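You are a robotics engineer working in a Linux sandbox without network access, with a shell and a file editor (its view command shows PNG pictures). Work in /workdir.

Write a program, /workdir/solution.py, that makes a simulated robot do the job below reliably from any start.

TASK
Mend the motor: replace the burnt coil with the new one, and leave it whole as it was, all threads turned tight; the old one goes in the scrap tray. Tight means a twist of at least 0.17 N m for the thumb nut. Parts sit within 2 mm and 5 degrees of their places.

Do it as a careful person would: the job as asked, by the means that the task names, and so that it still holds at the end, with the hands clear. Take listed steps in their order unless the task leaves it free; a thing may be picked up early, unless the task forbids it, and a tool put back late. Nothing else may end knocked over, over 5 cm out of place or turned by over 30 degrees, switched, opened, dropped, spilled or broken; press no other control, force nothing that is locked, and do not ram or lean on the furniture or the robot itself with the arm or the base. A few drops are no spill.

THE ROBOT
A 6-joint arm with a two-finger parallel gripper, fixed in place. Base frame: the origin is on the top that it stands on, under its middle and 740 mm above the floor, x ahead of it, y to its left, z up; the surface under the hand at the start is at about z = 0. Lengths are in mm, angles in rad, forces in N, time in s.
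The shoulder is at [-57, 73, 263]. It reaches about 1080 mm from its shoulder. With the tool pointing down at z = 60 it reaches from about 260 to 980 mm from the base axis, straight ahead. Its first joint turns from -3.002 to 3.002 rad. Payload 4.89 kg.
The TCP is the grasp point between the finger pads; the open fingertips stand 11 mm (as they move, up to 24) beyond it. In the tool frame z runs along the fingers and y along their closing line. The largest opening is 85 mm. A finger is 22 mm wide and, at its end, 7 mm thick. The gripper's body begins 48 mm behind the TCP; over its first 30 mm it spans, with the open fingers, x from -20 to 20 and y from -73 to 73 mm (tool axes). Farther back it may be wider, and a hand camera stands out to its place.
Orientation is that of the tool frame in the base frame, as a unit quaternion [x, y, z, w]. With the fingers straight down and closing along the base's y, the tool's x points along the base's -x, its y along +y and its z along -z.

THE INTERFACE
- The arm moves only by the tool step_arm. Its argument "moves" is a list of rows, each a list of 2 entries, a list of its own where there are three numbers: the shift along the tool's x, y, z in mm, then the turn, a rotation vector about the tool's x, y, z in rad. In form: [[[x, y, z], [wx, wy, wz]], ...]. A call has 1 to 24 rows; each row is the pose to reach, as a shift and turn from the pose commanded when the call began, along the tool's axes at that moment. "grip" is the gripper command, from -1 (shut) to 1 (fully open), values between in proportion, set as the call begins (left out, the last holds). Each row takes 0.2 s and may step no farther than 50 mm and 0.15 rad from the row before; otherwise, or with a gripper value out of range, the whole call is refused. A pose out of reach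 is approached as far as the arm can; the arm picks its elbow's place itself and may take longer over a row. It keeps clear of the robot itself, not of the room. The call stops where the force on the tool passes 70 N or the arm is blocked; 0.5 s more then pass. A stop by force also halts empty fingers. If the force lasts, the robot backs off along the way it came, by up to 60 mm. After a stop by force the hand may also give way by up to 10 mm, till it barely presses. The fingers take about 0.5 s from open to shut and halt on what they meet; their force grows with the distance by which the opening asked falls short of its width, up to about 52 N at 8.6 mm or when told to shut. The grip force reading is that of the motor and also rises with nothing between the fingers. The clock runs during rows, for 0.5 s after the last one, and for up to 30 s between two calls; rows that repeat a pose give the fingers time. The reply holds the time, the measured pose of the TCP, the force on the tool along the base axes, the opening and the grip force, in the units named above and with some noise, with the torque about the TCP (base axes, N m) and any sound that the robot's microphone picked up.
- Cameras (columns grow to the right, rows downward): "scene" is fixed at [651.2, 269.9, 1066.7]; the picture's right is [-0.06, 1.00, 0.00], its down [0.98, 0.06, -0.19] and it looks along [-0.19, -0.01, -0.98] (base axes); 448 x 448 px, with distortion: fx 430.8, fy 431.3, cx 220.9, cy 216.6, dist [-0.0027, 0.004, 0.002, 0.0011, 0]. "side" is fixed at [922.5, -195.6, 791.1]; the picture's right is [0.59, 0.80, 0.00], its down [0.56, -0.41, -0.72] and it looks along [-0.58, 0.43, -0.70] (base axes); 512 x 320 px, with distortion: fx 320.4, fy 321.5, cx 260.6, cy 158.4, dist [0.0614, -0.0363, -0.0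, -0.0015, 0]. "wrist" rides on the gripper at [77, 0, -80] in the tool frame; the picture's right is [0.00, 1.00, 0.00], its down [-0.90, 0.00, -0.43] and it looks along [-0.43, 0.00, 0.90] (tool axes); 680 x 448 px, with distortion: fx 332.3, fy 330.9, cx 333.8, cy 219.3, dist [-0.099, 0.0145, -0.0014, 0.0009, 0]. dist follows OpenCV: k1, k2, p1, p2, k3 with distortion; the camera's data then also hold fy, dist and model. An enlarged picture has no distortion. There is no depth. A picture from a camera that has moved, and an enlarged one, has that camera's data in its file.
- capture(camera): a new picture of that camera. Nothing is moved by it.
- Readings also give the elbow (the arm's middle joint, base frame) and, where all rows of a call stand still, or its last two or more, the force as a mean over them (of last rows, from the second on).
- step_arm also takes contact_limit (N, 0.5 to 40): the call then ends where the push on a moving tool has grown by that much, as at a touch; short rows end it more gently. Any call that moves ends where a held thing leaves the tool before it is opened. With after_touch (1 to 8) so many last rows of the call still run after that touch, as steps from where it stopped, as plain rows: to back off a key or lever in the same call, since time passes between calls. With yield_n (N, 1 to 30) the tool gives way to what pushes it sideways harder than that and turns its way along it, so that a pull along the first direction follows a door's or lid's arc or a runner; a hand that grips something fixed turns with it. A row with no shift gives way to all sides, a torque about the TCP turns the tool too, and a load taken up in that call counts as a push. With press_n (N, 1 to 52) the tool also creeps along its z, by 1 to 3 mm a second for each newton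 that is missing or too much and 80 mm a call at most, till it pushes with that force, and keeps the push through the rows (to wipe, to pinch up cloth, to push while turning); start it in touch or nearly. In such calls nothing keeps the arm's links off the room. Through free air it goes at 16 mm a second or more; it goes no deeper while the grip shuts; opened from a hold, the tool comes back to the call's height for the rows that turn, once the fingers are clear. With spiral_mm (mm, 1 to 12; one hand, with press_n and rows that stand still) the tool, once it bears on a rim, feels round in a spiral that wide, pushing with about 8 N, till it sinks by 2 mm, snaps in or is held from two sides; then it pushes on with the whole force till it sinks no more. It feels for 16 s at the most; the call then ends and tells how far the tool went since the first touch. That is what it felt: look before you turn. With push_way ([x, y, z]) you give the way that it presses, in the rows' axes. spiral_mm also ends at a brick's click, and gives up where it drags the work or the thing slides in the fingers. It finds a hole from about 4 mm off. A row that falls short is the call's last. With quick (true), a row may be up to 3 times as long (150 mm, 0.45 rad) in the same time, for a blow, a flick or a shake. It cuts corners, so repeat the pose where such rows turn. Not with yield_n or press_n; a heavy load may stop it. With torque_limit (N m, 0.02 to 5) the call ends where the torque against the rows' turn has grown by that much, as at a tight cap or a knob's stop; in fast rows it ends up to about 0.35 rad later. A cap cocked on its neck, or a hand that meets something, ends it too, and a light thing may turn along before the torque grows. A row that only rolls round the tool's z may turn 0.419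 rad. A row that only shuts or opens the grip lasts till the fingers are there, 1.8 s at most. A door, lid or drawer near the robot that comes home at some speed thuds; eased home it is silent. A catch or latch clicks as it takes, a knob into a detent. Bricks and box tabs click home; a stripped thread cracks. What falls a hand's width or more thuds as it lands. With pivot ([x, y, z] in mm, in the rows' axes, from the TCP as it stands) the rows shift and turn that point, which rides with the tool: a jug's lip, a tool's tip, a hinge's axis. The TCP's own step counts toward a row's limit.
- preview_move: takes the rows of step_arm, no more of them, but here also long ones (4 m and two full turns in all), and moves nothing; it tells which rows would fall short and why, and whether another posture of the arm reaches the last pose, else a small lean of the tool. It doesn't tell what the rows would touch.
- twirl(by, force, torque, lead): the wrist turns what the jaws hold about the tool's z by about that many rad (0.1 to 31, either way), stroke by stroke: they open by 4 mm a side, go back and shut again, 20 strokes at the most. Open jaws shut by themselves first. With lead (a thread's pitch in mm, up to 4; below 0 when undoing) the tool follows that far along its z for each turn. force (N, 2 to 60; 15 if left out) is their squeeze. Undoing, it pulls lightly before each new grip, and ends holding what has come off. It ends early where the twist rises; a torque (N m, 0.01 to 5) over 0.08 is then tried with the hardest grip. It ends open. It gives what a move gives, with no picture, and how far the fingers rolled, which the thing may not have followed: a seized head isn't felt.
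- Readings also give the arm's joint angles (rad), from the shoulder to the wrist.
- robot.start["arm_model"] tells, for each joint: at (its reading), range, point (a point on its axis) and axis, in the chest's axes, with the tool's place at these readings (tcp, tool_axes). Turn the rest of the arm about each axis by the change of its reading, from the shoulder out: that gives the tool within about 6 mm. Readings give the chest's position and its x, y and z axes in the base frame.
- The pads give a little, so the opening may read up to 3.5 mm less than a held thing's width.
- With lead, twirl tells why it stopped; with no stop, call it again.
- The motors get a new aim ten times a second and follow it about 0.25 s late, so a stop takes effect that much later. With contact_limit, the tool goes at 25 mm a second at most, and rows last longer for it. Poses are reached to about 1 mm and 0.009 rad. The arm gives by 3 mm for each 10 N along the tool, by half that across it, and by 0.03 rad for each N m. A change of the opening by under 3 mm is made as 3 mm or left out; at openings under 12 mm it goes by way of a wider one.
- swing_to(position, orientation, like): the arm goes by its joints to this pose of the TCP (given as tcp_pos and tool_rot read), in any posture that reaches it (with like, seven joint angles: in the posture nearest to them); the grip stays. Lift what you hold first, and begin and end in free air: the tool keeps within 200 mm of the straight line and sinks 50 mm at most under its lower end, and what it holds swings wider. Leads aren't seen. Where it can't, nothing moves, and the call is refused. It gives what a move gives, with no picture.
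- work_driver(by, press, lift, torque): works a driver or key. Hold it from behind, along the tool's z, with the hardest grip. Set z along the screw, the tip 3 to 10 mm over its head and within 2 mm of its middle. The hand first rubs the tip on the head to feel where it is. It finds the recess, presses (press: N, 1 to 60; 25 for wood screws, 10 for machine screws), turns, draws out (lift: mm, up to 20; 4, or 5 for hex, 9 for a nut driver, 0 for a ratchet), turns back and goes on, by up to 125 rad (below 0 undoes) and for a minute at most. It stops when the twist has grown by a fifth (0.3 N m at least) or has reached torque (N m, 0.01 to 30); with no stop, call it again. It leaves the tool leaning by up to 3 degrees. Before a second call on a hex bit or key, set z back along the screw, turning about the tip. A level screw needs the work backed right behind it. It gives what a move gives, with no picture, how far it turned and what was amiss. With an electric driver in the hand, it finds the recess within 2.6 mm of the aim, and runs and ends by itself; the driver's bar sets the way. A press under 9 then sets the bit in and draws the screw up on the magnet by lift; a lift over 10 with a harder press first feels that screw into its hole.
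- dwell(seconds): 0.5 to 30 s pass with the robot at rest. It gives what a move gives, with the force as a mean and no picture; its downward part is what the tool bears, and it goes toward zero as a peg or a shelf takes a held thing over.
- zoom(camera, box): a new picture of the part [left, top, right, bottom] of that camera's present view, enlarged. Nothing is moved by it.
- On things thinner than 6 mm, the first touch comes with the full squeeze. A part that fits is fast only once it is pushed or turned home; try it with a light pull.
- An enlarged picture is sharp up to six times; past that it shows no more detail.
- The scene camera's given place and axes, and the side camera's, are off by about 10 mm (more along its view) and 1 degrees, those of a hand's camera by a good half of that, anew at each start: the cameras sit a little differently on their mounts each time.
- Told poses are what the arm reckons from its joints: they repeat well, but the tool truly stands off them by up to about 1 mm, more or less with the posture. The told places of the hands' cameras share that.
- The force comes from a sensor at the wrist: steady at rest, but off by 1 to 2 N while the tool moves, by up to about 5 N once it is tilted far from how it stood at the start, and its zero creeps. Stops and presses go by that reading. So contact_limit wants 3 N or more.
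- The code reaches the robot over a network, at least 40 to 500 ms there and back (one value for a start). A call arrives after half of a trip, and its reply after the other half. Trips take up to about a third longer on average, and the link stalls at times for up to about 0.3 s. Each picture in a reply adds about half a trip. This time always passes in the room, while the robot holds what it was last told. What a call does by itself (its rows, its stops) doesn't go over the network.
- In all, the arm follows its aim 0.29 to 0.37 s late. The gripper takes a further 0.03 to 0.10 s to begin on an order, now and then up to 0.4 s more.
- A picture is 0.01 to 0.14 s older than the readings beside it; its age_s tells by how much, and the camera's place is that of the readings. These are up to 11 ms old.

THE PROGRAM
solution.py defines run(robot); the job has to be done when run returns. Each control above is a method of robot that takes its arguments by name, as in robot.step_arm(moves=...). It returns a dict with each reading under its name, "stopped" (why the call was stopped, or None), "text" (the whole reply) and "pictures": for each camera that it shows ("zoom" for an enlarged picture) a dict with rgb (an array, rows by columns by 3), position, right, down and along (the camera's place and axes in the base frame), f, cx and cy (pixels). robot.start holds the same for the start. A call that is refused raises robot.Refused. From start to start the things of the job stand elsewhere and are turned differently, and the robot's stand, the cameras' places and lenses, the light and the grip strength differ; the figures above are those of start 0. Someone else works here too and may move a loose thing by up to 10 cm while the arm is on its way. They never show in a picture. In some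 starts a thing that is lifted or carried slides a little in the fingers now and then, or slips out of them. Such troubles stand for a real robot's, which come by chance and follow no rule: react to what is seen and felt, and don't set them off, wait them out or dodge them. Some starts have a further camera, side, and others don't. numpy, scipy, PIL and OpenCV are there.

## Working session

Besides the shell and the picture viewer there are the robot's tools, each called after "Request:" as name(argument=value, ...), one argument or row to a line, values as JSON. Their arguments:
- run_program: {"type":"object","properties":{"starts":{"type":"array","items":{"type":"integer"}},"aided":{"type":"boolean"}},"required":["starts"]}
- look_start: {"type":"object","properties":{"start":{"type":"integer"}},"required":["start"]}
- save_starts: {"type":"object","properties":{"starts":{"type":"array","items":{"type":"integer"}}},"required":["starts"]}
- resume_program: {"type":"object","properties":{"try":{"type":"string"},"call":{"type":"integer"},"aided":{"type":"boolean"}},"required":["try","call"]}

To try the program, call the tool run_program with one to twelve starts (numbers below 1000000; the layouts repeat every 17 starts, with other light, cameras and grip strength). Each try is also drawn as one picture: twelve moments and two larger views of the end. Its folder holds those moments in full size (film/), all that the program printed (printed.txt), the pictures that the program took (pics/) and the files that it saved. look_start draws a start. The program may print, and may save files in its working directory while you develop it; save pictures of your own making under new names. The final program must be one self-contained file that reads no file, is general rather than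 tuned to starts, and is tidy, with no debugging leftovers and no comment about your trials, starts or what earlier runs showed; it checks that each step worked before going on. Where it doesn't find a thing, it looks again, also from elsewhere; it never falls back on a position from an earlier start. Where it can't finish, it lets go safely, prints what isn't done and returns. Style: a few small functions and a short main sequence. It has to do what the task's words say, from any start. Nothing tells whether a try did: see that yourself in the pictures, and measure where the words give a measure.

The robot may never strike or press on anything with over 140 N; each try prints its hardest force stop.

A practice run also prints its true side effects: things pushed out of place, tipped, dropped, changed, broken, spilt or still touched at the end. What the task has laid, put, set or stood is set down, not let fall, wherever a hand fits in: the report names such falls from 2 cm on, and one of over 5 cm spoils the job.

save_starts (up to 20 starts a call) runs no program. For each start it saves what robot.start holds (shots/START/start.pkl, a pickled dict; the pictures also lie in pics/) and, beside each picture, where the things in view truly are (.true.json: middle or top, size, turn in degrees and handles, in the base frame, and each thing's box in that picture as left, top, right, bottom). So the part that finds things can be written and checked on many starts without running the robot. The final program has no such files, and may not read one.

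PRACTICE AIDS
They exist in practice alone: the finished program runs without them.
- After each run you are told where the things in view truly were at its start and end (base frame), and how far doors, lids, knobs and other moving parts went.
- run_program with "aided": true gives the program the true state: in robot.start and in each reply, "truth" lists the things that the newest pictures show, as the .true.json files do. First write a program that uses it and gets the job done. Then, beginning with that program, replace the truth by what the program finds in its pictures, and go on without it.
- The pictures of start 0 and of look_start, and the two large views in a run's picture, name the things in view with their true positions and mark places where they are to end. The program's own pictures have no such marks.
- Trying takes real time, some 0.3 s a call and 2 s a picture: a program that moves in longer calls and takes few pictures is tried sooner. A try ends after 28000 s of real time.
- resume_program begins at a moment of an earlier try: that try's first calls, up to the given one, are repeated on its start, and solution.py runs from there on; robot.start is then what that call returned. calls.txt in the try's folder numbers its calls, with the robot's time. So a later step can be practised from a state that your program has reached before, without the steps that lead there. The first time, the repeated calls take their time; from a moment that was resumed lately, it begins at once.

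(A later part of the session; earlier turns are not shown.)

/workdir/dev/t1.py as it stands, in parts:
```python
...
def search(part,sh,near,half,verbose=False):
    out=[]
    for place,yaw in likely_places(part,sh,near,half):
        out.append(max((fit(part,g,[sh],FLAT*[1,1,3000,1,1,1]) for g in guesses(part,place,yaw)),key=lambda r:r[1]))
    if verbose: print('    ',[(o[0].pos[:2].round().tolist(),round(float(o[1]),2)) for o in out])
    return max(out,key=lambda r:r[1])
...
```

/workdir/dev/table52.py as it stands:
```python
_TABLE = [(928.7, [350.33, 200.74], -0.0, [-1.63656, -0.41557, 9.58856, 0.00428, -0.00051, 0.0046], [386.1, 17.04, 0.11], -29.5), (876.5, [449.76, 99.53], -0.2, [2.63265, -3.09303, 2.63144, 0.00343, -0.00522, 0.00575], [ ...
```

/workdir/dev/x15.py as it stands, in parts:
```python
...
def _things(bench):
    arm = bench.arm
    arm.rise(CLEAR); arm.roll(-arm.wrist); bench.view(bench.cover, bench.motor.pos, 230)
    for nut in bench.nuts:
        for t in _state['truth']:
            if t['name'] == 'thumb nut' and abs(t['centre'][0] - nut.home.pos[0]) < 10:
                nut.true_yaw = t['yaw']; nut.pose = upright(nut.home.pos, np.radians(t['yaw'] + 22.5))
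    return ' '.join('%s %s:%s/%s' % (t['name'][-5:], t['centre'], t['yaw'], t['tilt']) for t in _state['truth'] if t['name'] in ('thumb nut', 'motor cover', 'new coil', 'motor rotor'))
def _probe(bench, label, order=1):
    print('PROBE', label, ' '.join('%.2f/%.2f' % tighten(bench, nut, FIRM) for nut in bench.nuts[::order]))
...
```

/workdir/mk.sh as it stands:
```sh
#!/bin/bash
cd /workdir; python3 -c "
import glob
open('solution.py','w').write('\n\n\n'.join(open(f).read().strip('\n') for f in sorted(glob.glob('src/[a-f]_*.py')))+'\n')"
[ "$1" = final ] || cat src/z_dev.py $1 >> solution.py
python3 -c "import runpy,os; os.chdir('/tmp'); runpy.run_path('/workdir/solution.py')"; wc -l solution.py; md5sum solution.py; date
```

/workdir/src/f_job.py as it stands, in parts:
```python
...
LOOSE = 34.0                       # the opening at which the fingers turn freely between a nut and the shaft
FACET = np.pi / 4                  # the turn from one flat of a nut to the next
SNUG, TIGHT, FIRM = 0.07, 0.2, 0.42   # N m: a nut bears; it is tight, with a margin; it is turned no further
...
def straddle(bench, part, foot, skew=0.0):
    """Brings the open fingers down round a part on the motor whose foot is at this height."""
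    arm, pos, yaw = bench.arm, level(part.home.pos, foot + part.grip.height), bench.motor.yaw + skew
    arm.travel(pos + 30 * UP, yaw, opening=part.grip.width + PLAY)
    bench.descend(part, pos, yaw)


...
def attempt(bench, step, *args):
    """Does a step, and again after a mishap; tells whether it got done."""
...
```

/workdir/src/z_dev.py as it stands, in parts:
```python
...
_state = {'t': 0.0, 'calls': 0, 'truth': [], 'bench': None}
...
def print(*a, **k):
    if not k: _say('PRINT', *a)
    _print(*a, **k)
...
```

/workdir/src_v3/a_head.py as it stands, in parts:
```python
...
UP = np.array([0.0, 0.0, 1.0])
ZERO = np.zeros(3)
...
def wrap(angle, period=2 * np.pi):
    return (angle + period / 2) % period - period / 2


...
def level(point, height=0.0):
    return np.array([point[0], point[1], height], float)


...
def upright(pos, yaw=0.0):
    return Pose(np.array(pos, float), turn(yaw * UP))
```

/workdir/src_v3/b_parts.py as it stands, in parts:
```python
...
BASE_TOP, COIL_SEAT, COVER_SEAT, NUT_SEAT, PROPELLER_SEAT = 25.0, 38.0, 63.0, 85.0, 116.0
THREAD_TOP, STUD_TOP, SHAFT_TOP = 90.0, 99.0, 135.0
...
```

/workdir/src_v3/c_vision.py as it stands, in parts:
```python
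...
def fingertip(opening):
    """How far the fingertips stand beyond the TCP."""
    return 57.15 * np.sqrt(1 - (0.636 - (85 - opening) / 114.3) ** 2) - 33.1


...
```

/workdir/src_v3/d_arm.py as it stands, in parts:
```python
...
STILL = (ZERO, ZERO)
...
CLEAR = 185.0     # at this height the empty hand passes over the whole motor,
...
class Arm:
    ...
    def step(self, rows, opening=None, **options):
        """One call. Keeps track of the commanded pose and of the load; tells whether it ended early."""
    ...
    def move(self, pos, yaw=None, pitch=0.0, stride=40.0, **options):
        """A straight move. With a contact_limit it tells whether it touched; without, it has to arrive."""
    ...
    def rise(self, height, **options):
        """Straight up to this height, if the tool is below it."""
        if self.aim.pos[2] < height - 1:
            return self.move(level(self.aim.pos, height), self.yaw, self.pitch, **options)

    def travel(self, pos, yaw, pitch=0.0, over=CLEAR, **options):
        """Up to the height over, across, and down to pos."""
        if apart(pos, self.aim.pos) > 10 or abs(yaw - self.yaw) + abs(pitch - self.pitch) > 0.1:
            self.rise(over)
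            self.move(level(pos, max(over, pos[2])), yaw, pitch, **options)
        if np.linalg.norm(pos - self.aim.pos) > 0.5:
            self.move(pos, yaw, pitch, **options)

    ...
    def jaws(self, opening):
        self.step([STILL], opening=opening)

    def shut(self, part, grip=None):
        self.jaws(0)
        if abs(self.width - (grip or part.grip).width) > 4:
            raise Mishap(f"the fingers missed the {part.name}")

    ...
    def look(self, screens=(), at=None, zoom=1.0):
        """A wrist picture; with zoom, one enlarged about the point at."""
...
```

Request:
resume_program(
  try="052_start7",
  call=470,
  aided=true,
)

```text
start 7: the program ran to its end; ended at 1090 s after 157 calls; force stops 0; side effects: none; picture: runs/057_start7/film.png
truly, at the start (base frame, mm): new coil middle [532.0, 238.0, 20.0], turned 112.0 degrees; motor cover middle [450.0, 100.0, 81.0], turned 0.0 degrees; thumb nut middle [404.0, 100.0, 93.0], turned 0.0 degrees; thumb nut middle [496.0, 100.0, 93.0], turned 0.0 degrees; fan propeller middle [449.0, 114.0, 134.0], turned 0.0 degrees; burnt coil middle [450.0, 100.0, 58.0], turned 0.0 degrees; motor scrap top [752.0, 57.0, 4.0], turned -7.0 degrees; fan motor leaflet middle [452.0, 401.0, 133.0], turned -3.0 degrees
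truly, at the end (base frame, mm): motor rotor middle [450.0, 100.0, 86.0], turned 0.0 degrees; new coil middle [450.0, 100.0, 58.0], turned -158.0 degrees; motor cover middle [450.0, 100.0, 81.0], turned 0.0 degrees; thumb nut middle [404.0, 100.0, 93.0], turned -142.0 degrees; thumb nut middle [496.0, 100.0, 93.0], turned 168.0 degrees; fan propeller middle [469.0, -72.0, 18.0], turned 0.0 degrees; burnt coil middle [753.0, 57.0, 24.0], turned 0.0 degrees; motor scrap top [752.0, 57.0, 4.0], turned -7.0 degrees; rotor stand middle [640.0, 210.0, 8.0], turned 0.0 degrees; fan motor leaflet middle [452.0, 401.0, 133.0], turned -3.0 degrees; scrap tray middle [752.0, 57.0, 13.0], turned -7.0 degrees; pivot block middle [310.0, -220.0, 15.0], turned -14.0 degrees
before rotor [450.0, 100.0, 86.0]:0.0/0  coil [450.0, 100.0, 58.0]:-158.0/0 cover [450.0, 100.0, 81.0]:0.0/0 b nut [404.0, 100.0, 93.0]:-113.0/0 b nut [496.0, 100.0, 93.0]:-160.0/0
pressed [-8.5, -1.5, 39.3] [451.3  99.6 158.3]
PROBE press 0.46/0.04 0.42/0.11
pulled [0.3, 0.4, -1.5] [450.1 100.  137.9] 7.9
PROBE pull 0.46/0.07 0.47/0.01
pressed [-12.4, 2.6, 52.3] [451.1  99.4 158.1]
PROBE press 0.57/0.03 0.46/0.08
pulled [-0.8, 1.5, -2.3] [450.4  99.7 137.8] 7.9
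PROBE pull 0.42/0.28 0.42/0.28
end rotor [450.0, 100.0, 86.0]:0.0/0  coil [450.0, 100.0, 58.0]:-158.0/0 cover [450.0, 100.0, 81.0]:0.0/0 b nut [404.0, 100.0, 93.0]:-142.0/0 b nut [496.0, 100.0, 93.0]:168.0/0
The motor is mended.
```

Request:
resume_program(
  try="052_start3",
  call=487,
  aided=true,
)

```text
start 3: the program ran to its end; ended at 1140 s after 146 calls; force stops 0; side effects: none; picture: runs/058_start3/film.png
truly, at the start (base frame, mm): new coil middle [528.0, 122.0, 20.0], turned -177.0 degrees; motor cover middle [350.0, 200.0, 81.0], turned 0.0 degrees; thumb nut middle [304.0, 200.0, 93.0], turned 0.0 degrees; thumb nut middle [396.0, 200.0, 93.0], turned 0.0 degrees; fan propeller middle [349.0, 214.0, 134.0], turned 0.0 degrees; burnt coil middle [350.0, 200.0, 58.0], turned 0.0 degrees; motor scrap top [701.0, 248.0, 4.0], turned -13.0 degrees; fan motor leaflet middle [350.0, 522.0, 133.0], turned -8.0 degrees; rotor stand middle [540.0, 310.0, 8.0], turned 0.0 degrees
truly, at the end (base frame, mm): motor rotor middle [350.0, 200.0, 86.0], turned 0.0 degrees; new coil middle [350.0, 201.0, 58.0], turned -177.0 degrees; motor cover middle [350.0, 200.0, 80.0], turned 0.0 degrees; thumb nut middle [304.0, 200.0, 93.0], turned -32.0 degrees; thumb nut middle [396.0, 200.0, 93.0], turned 168.0 degrees; fan propeller middle [384.0, 30.0, 18.0], turned 0.0 degrees; burnt coil middle [700.0, 249.0, 24.0], turned 3.0 degrees; motor scrap top [701.0, 248.0, 4.0], turned -13.0 degrees; rotor stand middle [540.0, 310.0, 8.0], turned 0.0 degrees; fan motor leaflet middle [350.0, 522.0, 133.0], turned -8.0 degrees; pivot block middle [210.0, -120.0, 15.0], turned -14.0 degrees; scrap tray middle [701.0, 248.0, 13.0], turned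 -13.0 degrees
before rotor [350.0, 200.0, 86.0]:0.0/0  coil [350.0, 201.0, 58.0]:-177.0/0 cover [350.0, 200.0, 81.0]:0.0/0 b nut [304.0, 200.0, 93.0]:-5.0/0 b nut [396.0, 200.0, 93.0]:-162.0/0
pressed [-9.8, -2.4, 35.5] [351.1 201.7 158.5]
PROBE press 0.42/0.03 0.42/0.11
pulled [-0.3, -1.0, -1.5] [350.3 200.7 138.1] 8.0
PROBE pull 0.40/0.06 0.44/0.03
pressed [-10.6, -1.7, 52.5] [351.3 201.4 158.3]
PROBE press 0.35/0.31 0.36/0.29
pulled [-0.4, -0.8, -1.1] [350.7 200.4 138.4] 8.0
PROBE pull 0.48/0.06 0.37/0.08
end rotor [350.0, 200.0, 86.0]:0.0/0  coil [350.0, 201.0, 58.0]:-177.0/0 cover [350.0, 200.0, 80.0]:0.0/0 b nut [304.0, 200.0, 93.0]:-32.0/0 b nut [396.0, 200.0, 93.0]:168.0/0
The motor is mended.
```

```bash
cd /workdir && cat dev/rbase.py dev/table52.py > dev/x15.py; cat >> dev/x15.py <<'E'
def _press(bench, force, off=ZERO):
    arm = bench.arm; top = level(bench.motor.pos + off, SHAFT_TOP + fingertip(0))
    arm.travel(top + 12 * UP, 0.0, opening=0)
    arm.move(top - 3 * UP, stride=1.5, contact_limit=4)
    for f in (25, force): arm.step([STILL] * 8, press_n=f)
    arm.rise(CLEAR); arm.jaws(34)
_pics = []
def _side(bench, label):
    arm = bench.arm; pos = level(bench.motor.pos + [0, -70, 0], 135)
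    arm.travel(level(pos, 200), np.pi / 2, -0.85, opening=85); arm.move(pos, np.pi / 2, -0.85)
    for _ in range(2): arm.move(pos, np.pi / 2, -0.85)
    out = []
    for at in ((-40, -12, 72), (0, -33, 60), (40, -12, 72)):
        arm.look(at=bench.motor(at), zoom=5.5); out.append(dict(_state['pic']))
    _pics.append((label, out)); pickle.dump(_pics, open('side.pkl', 'wb'))
    arm.move(level(pos, 200), np.pi / 2, -0.85); arm.move(level(pos, 200), 0.0)
def _experiment(bench):
    _side(bench, 'start')
    _side(bench, 'start')
    for k in range(4):
        attempt(bench, fit_propeller)
        _side(bench, 'on')
        attempt(bench, remove, bench.propeller)
        _side(bench, 'off')
        _probe(bench, 'prop')
        _side(bench, 'probed')
    print('end', _things(bench))
E
./mk.sh dev/x15.py
```

```text
1378 solution.py
ad79fec66dbb3bc7d11e61140f1a50a0  solution.py
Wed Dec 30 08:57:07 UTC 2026
```

Request:
resume_program(
  try="052_start3",
  call=487,
  aided=true,
)

```text
start 3: the program ran to its end; ended at 1823 s after 550 calls; force stops 0; side effects: none; picture: runs/059_start3/film.png
truly, at the start (base frame, mm): new coil middle [528.0, 122.0, 20.0], turned -177.0 degrees; motor cover middle [350.0, 200.0, 81.0], turned 0.0 degrees; thumb nut middle [304.0, 200.0, 93.0], turned 0.0 degrees; thumb nut middle [396.0, 200.0, 93.0], turned 0.0 degrees; fan propeller middle [349.0, 214.0, 134.0], turned 0.0 degrees; burnt coil middle [350.0, 200.0, 58.0], turned 0.0 degrees; motor scrap top [701.0, 248.0, 4.0], turned -13.0 degrees; fan motor leaflet middle [350.0, 522.0, 133.0], turned -8.0 degrees; rotor stand middle [540.0, 310.0, 8.0], turned 0.0 degrees
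truly, at the end (base frame, mm): motor rotor middle [350.0, 200.0, 86.0], turned 37.0 degrees; new coil middle [350.0, 201.0, 58.0], turned -177.0 degrees; motor cover middle [350.0, 200.0, 80.0], turned 0.0 degrees; thumb nut middle [304.0, 200.0, 93.0], turned -41.0 degrees; thumb nut middle [396.0, 200.0, 93.0], turned 160.0 degrees; fan propeller middle [391.0, 26.0, 18.0], turned 35.0 degrees; burnt coil middle [700.0, 249.0, 24.0], turned 3.0 degrees; motor scrap top [701.0, 248.0, 4.0], turned -13.0 degrees; rotor stand middle [540.0, 310.0, 8.0], turned 0.0 degrees; fan motor leaflet middle [350.0, 522.0, 133.0], turned -8.0 degrees; pivot block middle [210.0, -120.0, 15.0], turned -14.0 degrees; scrap tray middle [701.0, 248.0, 13.0], turned -13.0 degrees
before rotor [350.0, 200.0, 86.0]:0.0/0  coil [350.0, 201.0, 58.0]:-177.0/0 cover [350.0, 200.0, 81.0]:0.0/0 b nut [304.0, 200.0, 93.0]:-5.0/0 b nut [396.0, 200.0, 93.0]:-162.0/0
PROBE prop 0.30/0.43 0.35/0.39
Trouble: the arm was stopped on its way.
PROBE prop 0.47/0.06 0.42/0.08
PROBE prop 0.40/0.05 0.51/0.06
PROBE prop 0.54/0.04 0.46/0.05
PROBE prop 0.48/0.06 0.39/0.06
end rotor [350.0, 200.0, 86.0]:37.0/0  coil [350.0, 201.0, 58.0]:-177.0/0 cover [350.0, 200.0, 80.0]:0.0/0 b nut [304.0, 200.0, 93.0]:-41.0/0 b nut [396.0, 200.0, 93.0]:160.0/0
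The motor is mended.
```

```bash
cd /workdir && grep -n "PRINT\|stopped\|blocked" runs/059_start3/log.txt | grep -v "changed by as much" | cut -c1-220; python3 - <<'E'
import pickle, numpy as np, cv2
P=pickle.load(open('runs/059_start3/side.pkl','rb'))
print([l for l,_ in P])
im=np.vstack([np.hstack([np.asarray(p['rgb']) for p in P[k][1]]) for k in (0,3)])
print(im.shape); cv2.imwrite('v/side.png', im[...,::-1])
E
```

```text
6: 934.2 #5 PRINT before rotor [350.0, 200.0, 86.0]:0.0/0  coil [350.0, 201.0, 58.0]:-177.0/0 cover [350.0, 200.0, 81.0]:0.0/0 b nut [304.0, 200.0, 93.0]:-5.0/0 b nut [396.0, 200.0, 93.0]:-162.0/0
124:1123.7 #134 PRINT PROBE prop 0.30/0.43 0.35/0.39
127:1128.0 #136 PRINT Trouble: the arm was stopped on its way.
228:1364.1 #249 PRINT PROBE prop 0.47/0.06 0.42/0.08
314:1510.2 #344 PRINT PROBE prop 0.40/0.05 0.51/0.06
400:1656.7 #439 PRINT PROBE prop 0.54/0.04 0.46/0.05
486:1803.5 #534 PRINT PROBE prop 0.48/0.06 0.39/0.06
497:1822.2 #548 PRINT end rotor [350.0, 200.0, 86.0]:37.0/0  coil [350.0, 201.0, 58.0]:-177.0/0 cover [350.0, 200.0, 80.0]:0.0/0 b nut [304.0, 200.0, 93.0]:-41.0/0 b nut [396.0, 200.0, 93.0]:160.0/0
498:1822.2 #548 PRINT The motor is mended.
['start', 'start', 'on', 'off', 'start', 'start', 'on', 'off', 'probed', 'on', 'off', 'probed', 'on', 'off', 'probed', 'on', 'off', 'probed']
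(898, 2040, 3)
```

View /workdir/v/side.png

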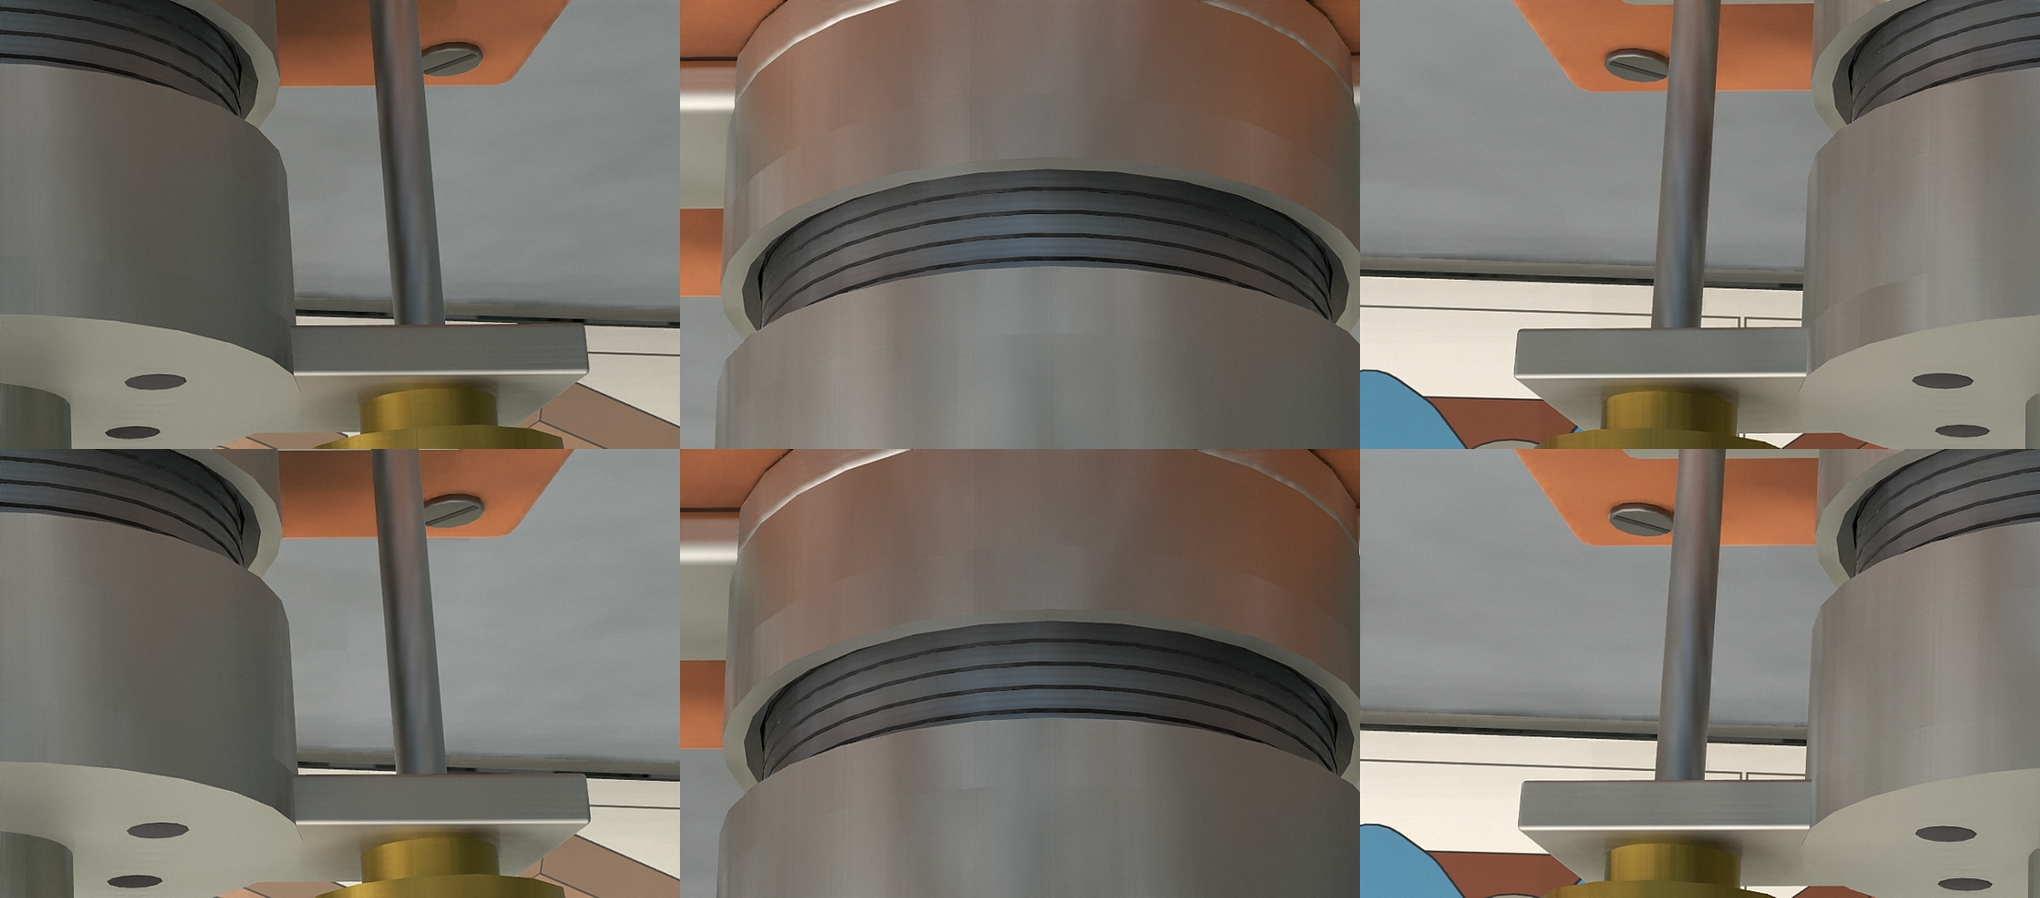

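```bash
cd /workdir && sed -n 122,129p runs/059_start3/log.txt | cut -c1-200; cat > dev/side.py <<'E'
import pickle, sys, numpy as np, cv2
from scipy.ndimage import gaussian_filter
P=pickle.load(open(f'/workdir/runs/{sys.argv[1]}/side.pkl','rb'))
def g(p): return gaussian_filter(np.asarray(p['rgb'],np.float32).mean(-1),1.0)
def shift(a,b,box,init):
    x0,y0,x1,y1=box
    W=np.array([[1,0,init[0]+x0],[0,1,init[1]+y0]],np.float32)
    _,W=cv2.findTransformECC(a[y0:y1,x0:x1].copy(),b,W,cv2.MOTION_TRANSLATION,(3,100,1e-7),None,1)
    return W[:,2]-[x0,y0]
ref=P[0][1]
for label,ps in P:
    a,b=g(ref[1]),g(ps[1])
    s0=shift(a,b,(20,140,660,360),(0,0))
    h=shift(a,b,(200,150,540,181),s0); c=shift(a,b,(230,200,500,245),s0); v=shift(a,b,(240,262,500,285),s0)
    mm=150/ps[1]['f']
    print('%-7s'%label,'all',s0.round(1),'coil-housing %.3f cover-housing %.3f'%((c-h)[1]*mm,(v-h)[1]*mm), np.round(ps[1]['position'],1))
E
python3 dev/side.py 059_start3
```

```text
1123.7 #134    step 1 {'grip': -0.2} [395.9, 200.3, 115.1] j6 0.695 F [0.2, -0.3, 0.5] Tz 0.0 w 34.6  
1123.7 #134  tighten 396.0 0.42 [0.35 0.39] j6 0.695
1123.7 #134 PRINT PROBE prop 0.30/0.43 0.35/0.39
1125.0 #135    step 3 {} [396.1, 200.3, 184.9] j6 0.703 F [0.2, -0.1, -0.6] Tz 0.01 w 34.6  
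1128.0 #136    step 19 {'grip': 1.0} [370.1, 160.7, 193.6] j6 -0.817 F [-1.4, 0.2, -0.7] Tz -0.09 w 85.1  
1128.0 #136 PRINT Trouble: the arm was stopped on its way.
1129.0 #137    step 1 {'grip': 1.0} [370.1, 160.7, 193.7] j6 -0.815 F [-1.4, 0.6, -0.4] Tz -0.11 w 85.1  
1130.8 #138    step 5 {} [355.2, 148.8, 228.7] j6 -0.897 F [-1.2, 1.1, -0.4] Tz -0.13 w 85.1  
start   all [0. 0.] coil-housing 0.000 cover-housing 0.000 [349.9  20.9 129.5]
start   all [1.8 1.4] coil-housing -0.037 cover-housing -0.053 [351.2  19.7 129.7]
on      all [7.2 2.4] coil-housing -0.050 cover-housing -0.145 [350.2  18.5 133.2]
off     all [2.5 2.7] coil-housing 0.004 cover-housing -0.007 [350.2  20.6 130.2]
start   all [-1.6  1.5] coil-housing 0.018 cover-housing 0.014 [350.2  20.7 130.3]
start   all [ 1.3 -0.6] coil-housing -0.051 cover-housing -0.095 [349.9  19.9 130. ]
on      all [8.8 4.3] coil-housing -0.103 cover-housing -0.214 [350.2  18.  132.4]
off     all [3.8 0.3] coil-housing -0.070 cover-housing -0.111 [349.5  19.8 129.5]
probed  all [ 0.2 -0.2] coil-housing -0.047 cover-housing -0.074 [349.6  20.2 129.6]
on      all [8.6 1.6] coil-housing -0.105 cover-housing -0.226 [350.6  18.3 132.9]
off     all [ 0.7 -1.9] coil-housing -0.029 cover-housing -0.056 [350.5  20.1 130.4]
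probed  all [ 0.1 -1.6] coil-housing -0.012 cover-housing -0.006 [348.8  20.4 129.3]
on      all [9.4 1.1] coil-housing -0.111 cover-housing -0.229 [350.9  18.6 132.9]
off     all [2.7 1.3] coil-housing -0.082 cover-housing -0.136 [350.   19.2 130.1]
probed  all [ 2.4 -0.1] coil-housing -0.013 cover-housing -0.014 [349.2  20.4 129.4]
on      all [9.  2.7] coil-housing -0.107 cover-housing -0.217 [350.5  18.4 132.8]
off     all [ 0.6 -0.4] coil-housing -0.036 cover-housing -0.059 [349.9  20.7 129.6]
probed  all [4.4 2.4] coil-housing -0.066 cover-housing -0.110 [349.3  19.7 129.9]
```

```bash
cd /workdir && cat > dev/side.py <<'E'
import pickle, sys, numpy as np, cv2
from scipy.ndimage import gaussian_filter
P=pickle.load(open(f'/workdir/runs/{sys.argv[1]}/side.pkl','rb'))
def g(p): return gaussian_filter(np.asarray(p['rgb'],np.float32).mean(-1),1.0)
def shift(a,b,box,init):
    x0,y0,x1,y1=box
    W=np.array([[1,0,init[0]+x0],[0,1,init[1]+y0]],np.float32)
    _,W=cv2.findTransformECC(a[y0:y1,x0:x1].copy(),b,W,cv2.MOTION_TRANSLATION,(3,100,1e-7),None,1)
    return W[:,2]-[x0,y0]
def z(p,u,v,y):
    d=np.array(p['along'])+np.array(p['right'])*(u-p['cx'])/p['f']+np.array(p['down'])*(v-p['cy'])/p['f']
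    o=np.array(p['position']); return (o+d*(y-o[1])/d[1])[2]
ref=P[0][1]; my=200.7
for label,ps in P:
    a,b=g(ref[1]),g(ps[1])
    s0=shift(a,b,(20,140,660,360),(0,0))
    h=shift(a,b,(200,150,540,181),s0); c=shift(a,b,(230,200,500,245),s0); v=shift(a,b,(240,262,500,285),s0)
    H,C,V=z(ps[1],370,170+h[1],my-30),z(ps[1],370,222+c[1],my-29),z(ps[1],370,266+v[1],my-33)
    print('%-7s'%label,'housing %.2f coil-housing %.3f cover-housing %.3f cover-coil %.3f'%(H,C-H,V-H,V-C), round(ps[1]['f'],1))
E
python3 dev/side.py 059_start3
```

```text
start   housing 52.17 coil-housing 4.767 cover-housing 10.974 cover-coil 6.208 1788.4
start   housing 52.30 coil-housing 4.754 cover-housing 10.955 cover-coil 6.201 1788.4
on      housing 52.25 coil-housing 4.788 cover-housing 11.029 cover-coil 6.241 1799.8
off     housing 52.42 coil-housing 4.753 cover-housing 10.942 cover-coil 6.189 1802.6
start   housing 52.25 coil-housing 4.746 cover-housing 10.935 cover-coil 6.189 1809.5
start   housing 52.14 coil-housing 4.740 cover-housing 10.929 cover-coil 6.189 1788.4
on      housing 52.20 coil-housing 4.764 cover-housing 10.991 cover-coil 6.227 1784.2
off     housing 52.30 coil-housing 4.718 cover-housing 10.890 cover-coil 6.172 1786.3
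probed  housing 52.33 coil-housing 4.731 cover-housing 10.914 cover-coil 6.183 1788.4
on      housing 52.06 coil-housing 4.765 cover-housing 11.007 cover-coil 6.242 1784.2
off     housing 52.53 coil-housing 4.728 cover-housing 10.907 cover-coil 6.180 1802.6
probed  housing 52.42 coil-housing 4.725 cover-housing 10.898 cover-coil 6.173 1801.2
on      housing 52.32 coil-housing 4.745 cover-housing 10.976 cover-coil 6.231 1786.3
off     housing 52.28 coil-housing 4.732 cover-housing 10.921 cover-coil 6.189 1788.4
probed  housing 52.45 coil-housing 4.721 cover-housing 10.885 cover-coil 6.164 1801.2
on      housing 52.33 coil-housing 4.753 cover-housing 10.992 cover-coil 6.239 1784.2
off     housing 52.10 coil-housing 4.731 cover-housing 10.922 cover-coil 6.191 1788.4
probed  housing 52.34 coil-housing 4.723 cover-housing 10.902 cover-coil 6.179 1788.4
```

```bash
cd /workdir && cat > dev/curves.py <<'E'
import sys,re
for d in sys.argv[1:]:
    cur=[]
    for l in open(f'/workdir/runs/{d}/log.txt'):
        m=re.search(r'step 2 \{\} .* Tz (\S+) w (\S+)',l)
        if m and float(m.group(2))<26: cur.append('%.0f%s'%(100*float(m.group(1)), "'" if float(m.group(2))>23.5 else ''))
        elif ' tighten ' in l and 'STEP' not in l:
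            print(d, l.split('tighten')[1].split('j6')[0].strip(), ':', ' '.join(cur)); cur=[]
        elif 'grip' in l and '-1.0' in l: cur=[]
E
python3 dev/curves.py 059_start3 053_start3 054_start7 055_start12 057_start7 058_start3 | awk 'NF>16'; echo; python3 dev/curves.py 052_start{0,1,2,4,6,8,9,10} | cut -c1-220
```

```text
059_start3 304.0 0.42 [0.3  0.43] : 19 27 24 21 32 16 15 31 32 38 34 22 15 26 48 24 40 40 29'
059_start3 396.0 0.42 [0.35 0.39] : 28 30 16 28 16 36 22 37 21 22 33 45 39 29 48 42 31'
053_start3 304.0 0.42 [0.38 0.34] : 33 12 34 26 40 20 33 43 16 40 47 48 29 50 27'
053_start3 396.0 0.42 [0.35 0.26] : 29 23 37 35 41 42 31 43 32 40 36 32'
054_start7 404.0 0.42 [0.45 0.31] : 33 38 40 16 31 35 38 28 42 30 49 29 33 49 53 44 38 36 35 60 66
054_start7 496.0 0.42 [0.43 0.26] : 34 38 41 35 44 44 51 40 42 45 44 47
054_start7 404.0 0.42 [0.48 0.16] : -5' -12 -5 14 29 42 43 68 45 49 65 67
055_start12 405.0 0.42 [0.44 0.26] : 32 27 26 32 30 35 44 47 35 36 44 45' 47' 48' 48' 45' 52'
055_start12 497.0 0.42 [0.43 0.18] : 40 41 37 43 39 44 37 35 35' 52' 41' 45' 48' 53' 52'
055_start12 405.0 0.42 [0.45 0.14] : -9' 11 21 23 38 48 63' 43' 51' 48' 60'
055_start12 497.0 0.42 [0.43 0.15] : -15' -7' 12 31 43 51 49 45' 54' 50' 47'
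057_start7 404.0 0.42 [0.42 0.28] : 31 36 35 39 40 34 48 36 25 50 48 44 39 39 45 47 39 53
057_start7 496.0 0.42 [0.42 0.28] : 15 20 43 41 36 30 40 45 31 44 43 50 55 46 40 51
058_start3 304.0 0.42 [0.35 0.31] : 35 13 10 23 37 35 22 21 42 45 29 49 48 30'
058_start3 396.0 0.42 [0.36 0.29] : 26 27 41 41 41 31 45 26 43 36 46 38 35'

052_start0 254.0 0.14 [0.15 0.29] : 10' 12' 4' 18' 1' 15' -1' 7' 12' 15' 30' 34'
052_start0 346.0 0.14 [0.14 0.59] : -3 0 -7 7 3 5 -8 7 0 1 2 -11 -8 -1 10 7 15 11 13 10 11 14 12 19
052_start0 254.0 0.2 [0.35 0.11] : 28' 36' 37' 37' 33'
052_start0 346.0 0.2 [0.24 0.12] : 26 17 8 32 34
052_start0 254.0 0.42 [0.44 0.56] : 26' 33' 32' 22' 23' 11' 16' 2' -5' -8' -1' -1' -3' -10' -17' -9' 7 13 33 44 51 48 38 50' 44' 43'
052_start0 346.0 0.42 [0.43 0.21] : 3 23 34 40 33 28 42 47 26 26' 55' 53' 55'
052_start0 254.0 0.42 [0.44 0.08] : 23 23 49 57 58'
052_start0 346.0 0.42 [0.43 0.11] : 9 13 32 53 41 36' 40' 57' 65'
052_start1 354.0 0.14 [0.16 0.29] : 0' 7' 13' 16' 6' 9' 9' 6' 27' 12' 28' 36'
052_start1 446.0 0.14 [0.14 0.59] : 11 -5 -3 7 6 11 11 8 2 5 10 11 -3 8 14 4 2 6 18 15 20 13 23 17
052_start1 354.0 0.2 [0.36 0.06] : 34' 33' 34' 40' 48'
052_start1 446.0 0.2 [0.23 0.11] : 13 30 31 19 33
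052_start1 354.0 0.42 [0.47 0.03] : 48' 46' 50' 49' 46'
052_start1 446.0 0.42 [0.42 0.21] : 32 14 36 19 25 44 24 49 47 32' 30' 47' 50' 36' 45' 60'
052_start1 354.0 0.42 [0.42 0.66] : 44' 31' 41' 38' 36' 25' 30' 28' 26' 26' 23' 19' 13' 15' 11' 8' 8' 5' -4' -4' -10' -14' 1 18 16 46 44 57' 54' 50' 63'
052_start1 446.0 0.42 [0.44 0.13] : -15' -16' 8 21 41 34 49' 45' 56' 46' 58'
052_start1 354.0 0.42 [0.43 0.09] : 14 30 44 47 65' 56' 52'
052_start1 446.0 0.42 [0.42 0.09] : 8 20 43 48 58' 49' 51' 60'
052_start2 355.0 0.14 [0.15 0.51] : 2 2 2 3 2 2 3 5 4 -2 -6 -4 0 5 12 13 8 14 21 14 24
052_start2 447.0 0.14 [0.16 0.87] : -5' -4 4 -2 -6 2 -4 1 3 5 2 2 4 6 9 5 -7 6 -7 7 7 9 8 3 10 7 -3 14 12 14 14 13 21 17 19
052_start2 355.0 0.2 [0.32 0.11] : 41 16 20 46 31
052_start2 447.0 0.2 [0.22 0.12] : 17 13 33 11 31
052_start2 355.0 0.42 [0.44 0.11] : 33 36 47 44 32 54' 62'
052_start2 447.0 0.42 [0.45 0.21] : 28 42 25 31 42 25 31 40 38 28' 53' 55' 59' 56'
052_start2 355.0 0.42 [0.48 0.05] : 39 50 37 44' 65'
052_start2 447.0 0.42 [0.43 0.1 ] : 2 8 31 48 53 66' 62' 71'
052_start4 354.0 0.14 [0.14 0.49] : 3 4 2 3 5 7 7 10 -3 6 4 11 17 9 9 10 21 22 14 21
052_start4 446.0 0.14 [0.14 0.59] : 11' 8' 7' 8' 8' 6' 6' 6' 11' 11' 5 11 15 14 13 8 12 14 9 9 21 21 17 20
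052_start4 354.0 0.2 [0.34 0.11] : 42 31 35 36 38
052_start4 446.0 0.2 [0.27 0.11] : 31 29 13 34 36
052_start4 354.0 0.42 [0.43 0.05] : 30 48 51 42' 37' 36' 41' 41' 57'
052_start4 446.0 0.42 [0.44 0.12] : 36 23 26 46 27 45' 42' 49' 40' 32' 35' 43' 40' 39' 55' 45' 62'
052_start6 403.0 0.14 [0.14 0.72] : 2' 2' 1' 1' -4' 2' 3' 2' 0' 3' -1' 6' 3' 4' -2' -9 1 2 5 10 5 13 18 11 18 20 13 21 9
052_start6 495.0 0.14 [0.16 0.47] : 1' -3' 9' -8' -2' 10' 5' 13' 9' 12' -4' 14' 1' 18' 4' 25' 22' 10' 26'
052_start6 403.0 0.2 [0.33 0.11] : 24 39 20 36 45
052_start6 495.0 0.2 [0.28 0.12] : 24' 33' 29' 33' 15'
052_start6 403.0 0.42 [0.44 0.09] : 45 26 41 28 37 40 40 46 52 54 60
052_start6 495.0 0.42 [0.44 0.71] : 42' 23' 19' 23' 26' 32' 24' 26' 25' 20' 13' 5' 12' -1' 4' 6' 4' -5' -1' -15 -12 13 20 31 44 33 28 27 32 34 47 38 59 59 38 57
052_start6 403.0 0.42 [0.45 0.14] : 
052_start6 495.0 0.42 [0.42 0.13] : -15 2 14 31 40 42 61 59 41 51
052_start8 304.0 0.14 [0.14 0.87] : 5' 4' 0' 1' 5' 4' 2' 7' 4' 10' 1' 5' 5' 3' 15' 17' 10' 8' 5' 2' -11' -9' -5' 7 20 7 15 17 23 12 10 16 21 21 20
052_start8 396.0 0.14 [0.16 0.57] : 5 12 0 0 12 9 -4 -1 3 8 7 3 1 13 7 16 17 19 5 20 23 19 23
052_start8 304.0 0.2 [0.4  0.11] : 30 44 47 42 46
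052_start8 396.0 0.2 [0.22 0.24] : 30 11 10 15 12 38 17 27 36 46
052_start8 304.0 0.42 [0.43 0.02] : 38 57' 43' 48' 45'
052_start8 396.0 0.42 [0.44 0.04] : 45 52 42' 27' 57'
052_start9 354.0 0.14 [0.15 0.54] : 0 0 1 0 2 2 2 1 4 6 8 -4 2 -10 11 3 0 16 16 23 23 21
052_start9 446.0 0.14 [0.17 0.61] : 6 7 2 4 2 6 1 9 -6 -1 4 10 10 5 12 6 4 10 7 15 14 17 18 18 26
052_start9 354.0 0.2 [0.36 0.11] : 41 43 38 29 26
052_start9 446.0 0.2 [0.28 0.11] : 30 16 28 31 26
052_start9 354.0 0.42 [0.4  0.13] : 27 50 50 42 27 29 48'
052_start9 446.0 0.42 [0.42 0.26] : 24 35 41 28 38 37 32 32 47 44 51 46'
052_start9 354.0 0.42 [0.41 0.05] : 46 42 34 39' 43'
052_start9 446.0 0.42 [0.5  0.05] : 51 36 45 53' 56'
052_start10 454.0 0.14 [0.16 0.29] : 6 -2 13 7 5 17 -3 4 23 25 17 22
052_start10 546.0 0.14 [0.15 0.56] : 7 8 7 -8 3 10 -2 9 10 6 -3 1 12 13 11 12 0 11 12 13 19 21 22
052_start10 454.0 0.2 [0.33 0.11] : 30 31 26 37 37
052_start10 546.0 0.2 [0.25 0.11] : 22 24 29 19 24
052_start10 454.0 0.42 [0.44 0.03] : 36 46 43 42 45
052_start10 546.0 0.42 [0.42 0.25] : 34 22 38 31 30 32 46 24 51 42 28 43 38 58
052_start10 454.0 0.42 [0.46 0.08] : 23 45 53 44 55
052_start10 546.0 0.42 [0.43 0.08] : 1 32 44 50 59 41 65
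```

```bash
cd /workdir && cat > dev/probe2.py <<'E'
def _probe(bench, label, goal=FIRM, reads=0):
    arm = bench.arm
    for nut in bench.nuts:
        straddle(bench, nut, NUT_SEAT, wrap(nut.pose.yaw - bench.motor.yaw, FACET))
        zero, first, rs, out = arm.reply["ft_torque"][2], arm.yaw, [], []
        arm.shut(nut); narrowest, flats = arm.width, arm.yaw
        for count in range(40):
            arm.step([(ZERO, 0.025 * UP)] * 2); rs.append(arm.reply["ft_torque"][2] - zero)
            for _ in range(reads): arm.step([STILL] * 2); rs.append(arm.reply["ft_torque"][2] - zero)
            out.append('%.0f%s' % (100 * np.mean(rs[-1 - reads:]), "'" if arm.width > 23.5 else ''))
            if arm.width < narrowest + 0.2: narrowest, flats = min(narrowest, arm.width), arm.yaw
            if count > 3 and np.mean(rs[-8 - reads:]) > (TIGHT if arm.width > narrowest + 0.6 else goal): break
        arm.jaws(LOOSE); nut.pose = upright(nut.home.pos, flats)
        print('PROBE', label, '%.2f:' % (first - flats), ' '.join(out))
    print('     ', _things(bench).split('cover')[1])
def _press(bench, force, off=ZERO, top=SHAFT_TOP):
    arm = bench.arm; top = level(bench.motor.pos + off, top + fingertip(0))
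    arm.travel(top + 12 * UP, 0.0, opening=0)
    arm.move(top - 3 * UP, stride=1.5, contact_limit=4)
    for f in (25, force): arm.step([STILL] * 8, press_n=f)
    arm.rise(CLEAR); arm.jaws(34)
E
cat dev/rbase.py dev/table52.py dev/probe2.py > dev/x16.py; cat >> dev/x16.py <<'E'
def _experiment(bench):
    _probe(bench, 'slow', reads=4)
    _probe(bench, 'slow', reads=4)
    attempt(bench, fit_propeller)
    attempt(bench, remove, bench.propeller)
    _things(bench)
    _probe(bench, 'prop')
E
./mk.sh dev/x16.py
```

```text
1379 solution.py
480d1bb154e5331b271253f9864decb2  solution.py
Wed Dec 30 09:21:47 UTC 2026
```

Request:
resume_program(
  try="052_start3",
  call=487,
  aided=true,
)

```text
start 3: the program ran to its end; ended at 1256 s after 247 calls; force stops 0; side effects: none; picture: runs/060_start3/film.png
truly, at the start (base frame, mm): new coil middle [528.0, 122.0, 20.0], turned -177.0 degrees; motor cover middle [350.0, 200.0, 81.0], turned 0.0 degrees; thumb nut middle [304.0, 200.0, 93.0], turned 0.0 degrees; thumb nut middle [396.0, 200.0, 93.0], turned 0.0 degrees; fan propeller middle [349.0, 214.0, 134.0], turned 0.0 degrees; burnt coil middle [350.0, 200.0, 58.0], turned 0.0 degrees; motor scrap top [701.0, 248.0, 4.0], turned -13.0 degrees; fan motor leaflet middle [350.0, 522.0, 133.0], turned -8.0 degrees; rotor stand middle [540.0, 310.0, 8.0], turned 0.0 degrees
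truly, at the end (base frame, mm): motor rotor middle [350.0, 200.0, 86.0], turned 0.0 degrees; new coil middle [350.0, 201.0, 58.0], turned -177.0 degrees; motor cover middle [350.0, 200.0, 80.0], turned 0.0 degrees; thumb nut middle [304.0, 200.0, 93.0], turned -27.0 degrees; thumb nut middle [396.0, 200.0, 93.0], turned 171.0 degrees; fan propeller middle [392.0, 27.0, 18.0], turned 30.0 degrees; burnt coil middle [700.0, 249.0, 24.0], turned 3.0 degrees; motor scrap top [701.0, 248.0, 4.0], turned -13.0 degrees; rotor stand middle [540.0, 310.0, 8.0], turned 0.0 degrees; fan motor leaflet middle [350.0, 522.0, 133.0], turned -8.0 degrees; pivot block middle [210.0, -120.0, 15.0], turned -14.0 degrees; scrap tray middle [701.0, 248.0, 13.0], turned -13.0 degrees
before rotor [350.0, 200.0, 86.0]:0.0/0  coil [350.0, 201.0, 58.0]:-177.0/0 cover [350.0, 200.0, 81.0]:0.0/0 b nut [304.0, 200.0, 93.0]:-5.0/0 b nut [396.0, 200.0, 93.0]:-162.0/0
PROBE slow 0.09: 7 39 28 42 45'
PROBE slow 0.20: 24 20 22 32 34 28 31 28 31'
       [350.0, 200.0, 81.0]:0.0/0 b nut [304.0, 200.0, 93.0]:-9.0/0 b nut [396.0, 200.0, 93.0]:-172.0/0
PROBE slow 0.06: 21 25 26 41' 34'
PROBE slow 0.09: 24 29 28 36 28'
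       [350.0, 200.0, 81.0]:0.0/0 b nut [304.0, 200.0, 93.0]:-13.0/0 b nut [396.0, 200.0, 93.0]:-176.0/0
PROBE prop 0.26: 34 32 35 34 23 26 25 39 45 45 34 28'
PROBE prop 0.23: 31 29 40 37 27 33 42 41 49 30 41'
       [350.0, 200.0, 80.0]:0.0/0 b nut [304.0, 200.0, 93.0]:-27.0/0 b nut [396.0, 200.0, 93.0]:171.0/0
The motor is mended.
```

Request:
resume_program(
  try="052_start7",
  call=470,
  aided=true,
)

```text
start 7: the program ran to its end; ended at 1301 s after 352 calls; force stops 0; side effects: none; picture: runs/061_start7/film.png
truly, at the start (base frame, mm): new coil middle [532.0, 238.0, 20.0], turned 112.0 degrees; motor cover middle [450.0, 100.0, 81.0], turned 0.0 degrees; thumb nut middle [404.0, 100.0, 93.0], turned 0.0 degrees; thumb nut middle [496.0, 100.0, 93.0], turned 0.0 degrees; fan propeller middle [449.0, 114.0, 134.0], turned 0.0 degrees; burnt coil middle [450.0, 100.0, 58.0], turned 0.0 degrees; motor scrap top [752.0, 57.0, 4.0], turned -7.0 degrees; fan motor leaflet middle [452.0, 401.0, 133.0], turned -3.0 degrees
truly, at the end (base frame, mm): motor rotor middle [450.0, 100.0, 86.0], turned 0.0 degrees; motor cover middle [450.0, 100.0, 81.0], turned 0.0 degrees; thumb nut middle [404.0, 100.0, 93.0], turned -142.0 degrees; thumb nut middle [496.0, 100.0, 93.0], turned 162.0 degrees; fan propeller middle [467.0, -79.0, 18.0], turned 30.0 degrees; burnt coil middle [753.0, 57.0, 24.0], turned 0.0 degrees; motor scrap top [752.0, 57.0, 4.0], turned -7.0 degrees; rotor stand middle [640.0, 210.0, 8.0], turned 0.0 degrees; fan motor leaflet middle [452.0, 401.0, 133.0], turned -3.0 degrees; scrap tray middle [752.0, 57.0, 13.0], turned -7.0 degrees; pivot block middle [310.0, -220.0, 15.0], turned -14.0 degrees
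before rotor [450.0, 100.0, 86.0]:0.0/0 cover [450.0, 100.0, 81.0]:0.0/0 b nut [404.0, 100.0, 93.0]:-113.0/0 b nut [496.0, 100.0, 93.0]:-160.0/0
PROBE slow 0.07: 17 27 30 37 35 37 42 46 39 43
PROBE slow 0.25: 20 23 23 35 27 23 39 35 34 34 34 32 35 36 36 41 40 48 32 35 39 45 41
       [450.0, 100.0, 81.0]:0.0/0 b nut [404.0, 100.0, 93.0]:-123.0/0 b nut [496.0, 100.0, 93.0]:172.0/0
PROBE slow 0.06: 19 34 39 40 46
PROBE slow 0.06: 16 23 27 37 43 46 38 55
       [450.0, 100.0, 81.0]:0.0/0 b nut [404.0, 100.0, 93.0]:-127.0/0 b nut [496.0, 100.0, 93.0]:165.0/0
PROBE prop 0.13: 28 39 40 44 39 28 37 50 49 38 35 44 49 37
PROBE prop 0.06: 42 51 49 51 37
       [450.0, 100.0, 81.0]:0.0/0 b nut [404.0, 100.0, 93.0]:-142.0/0 b nut [496.0, 100.0, 93.0]:162.0/0
The motor is mended.
```

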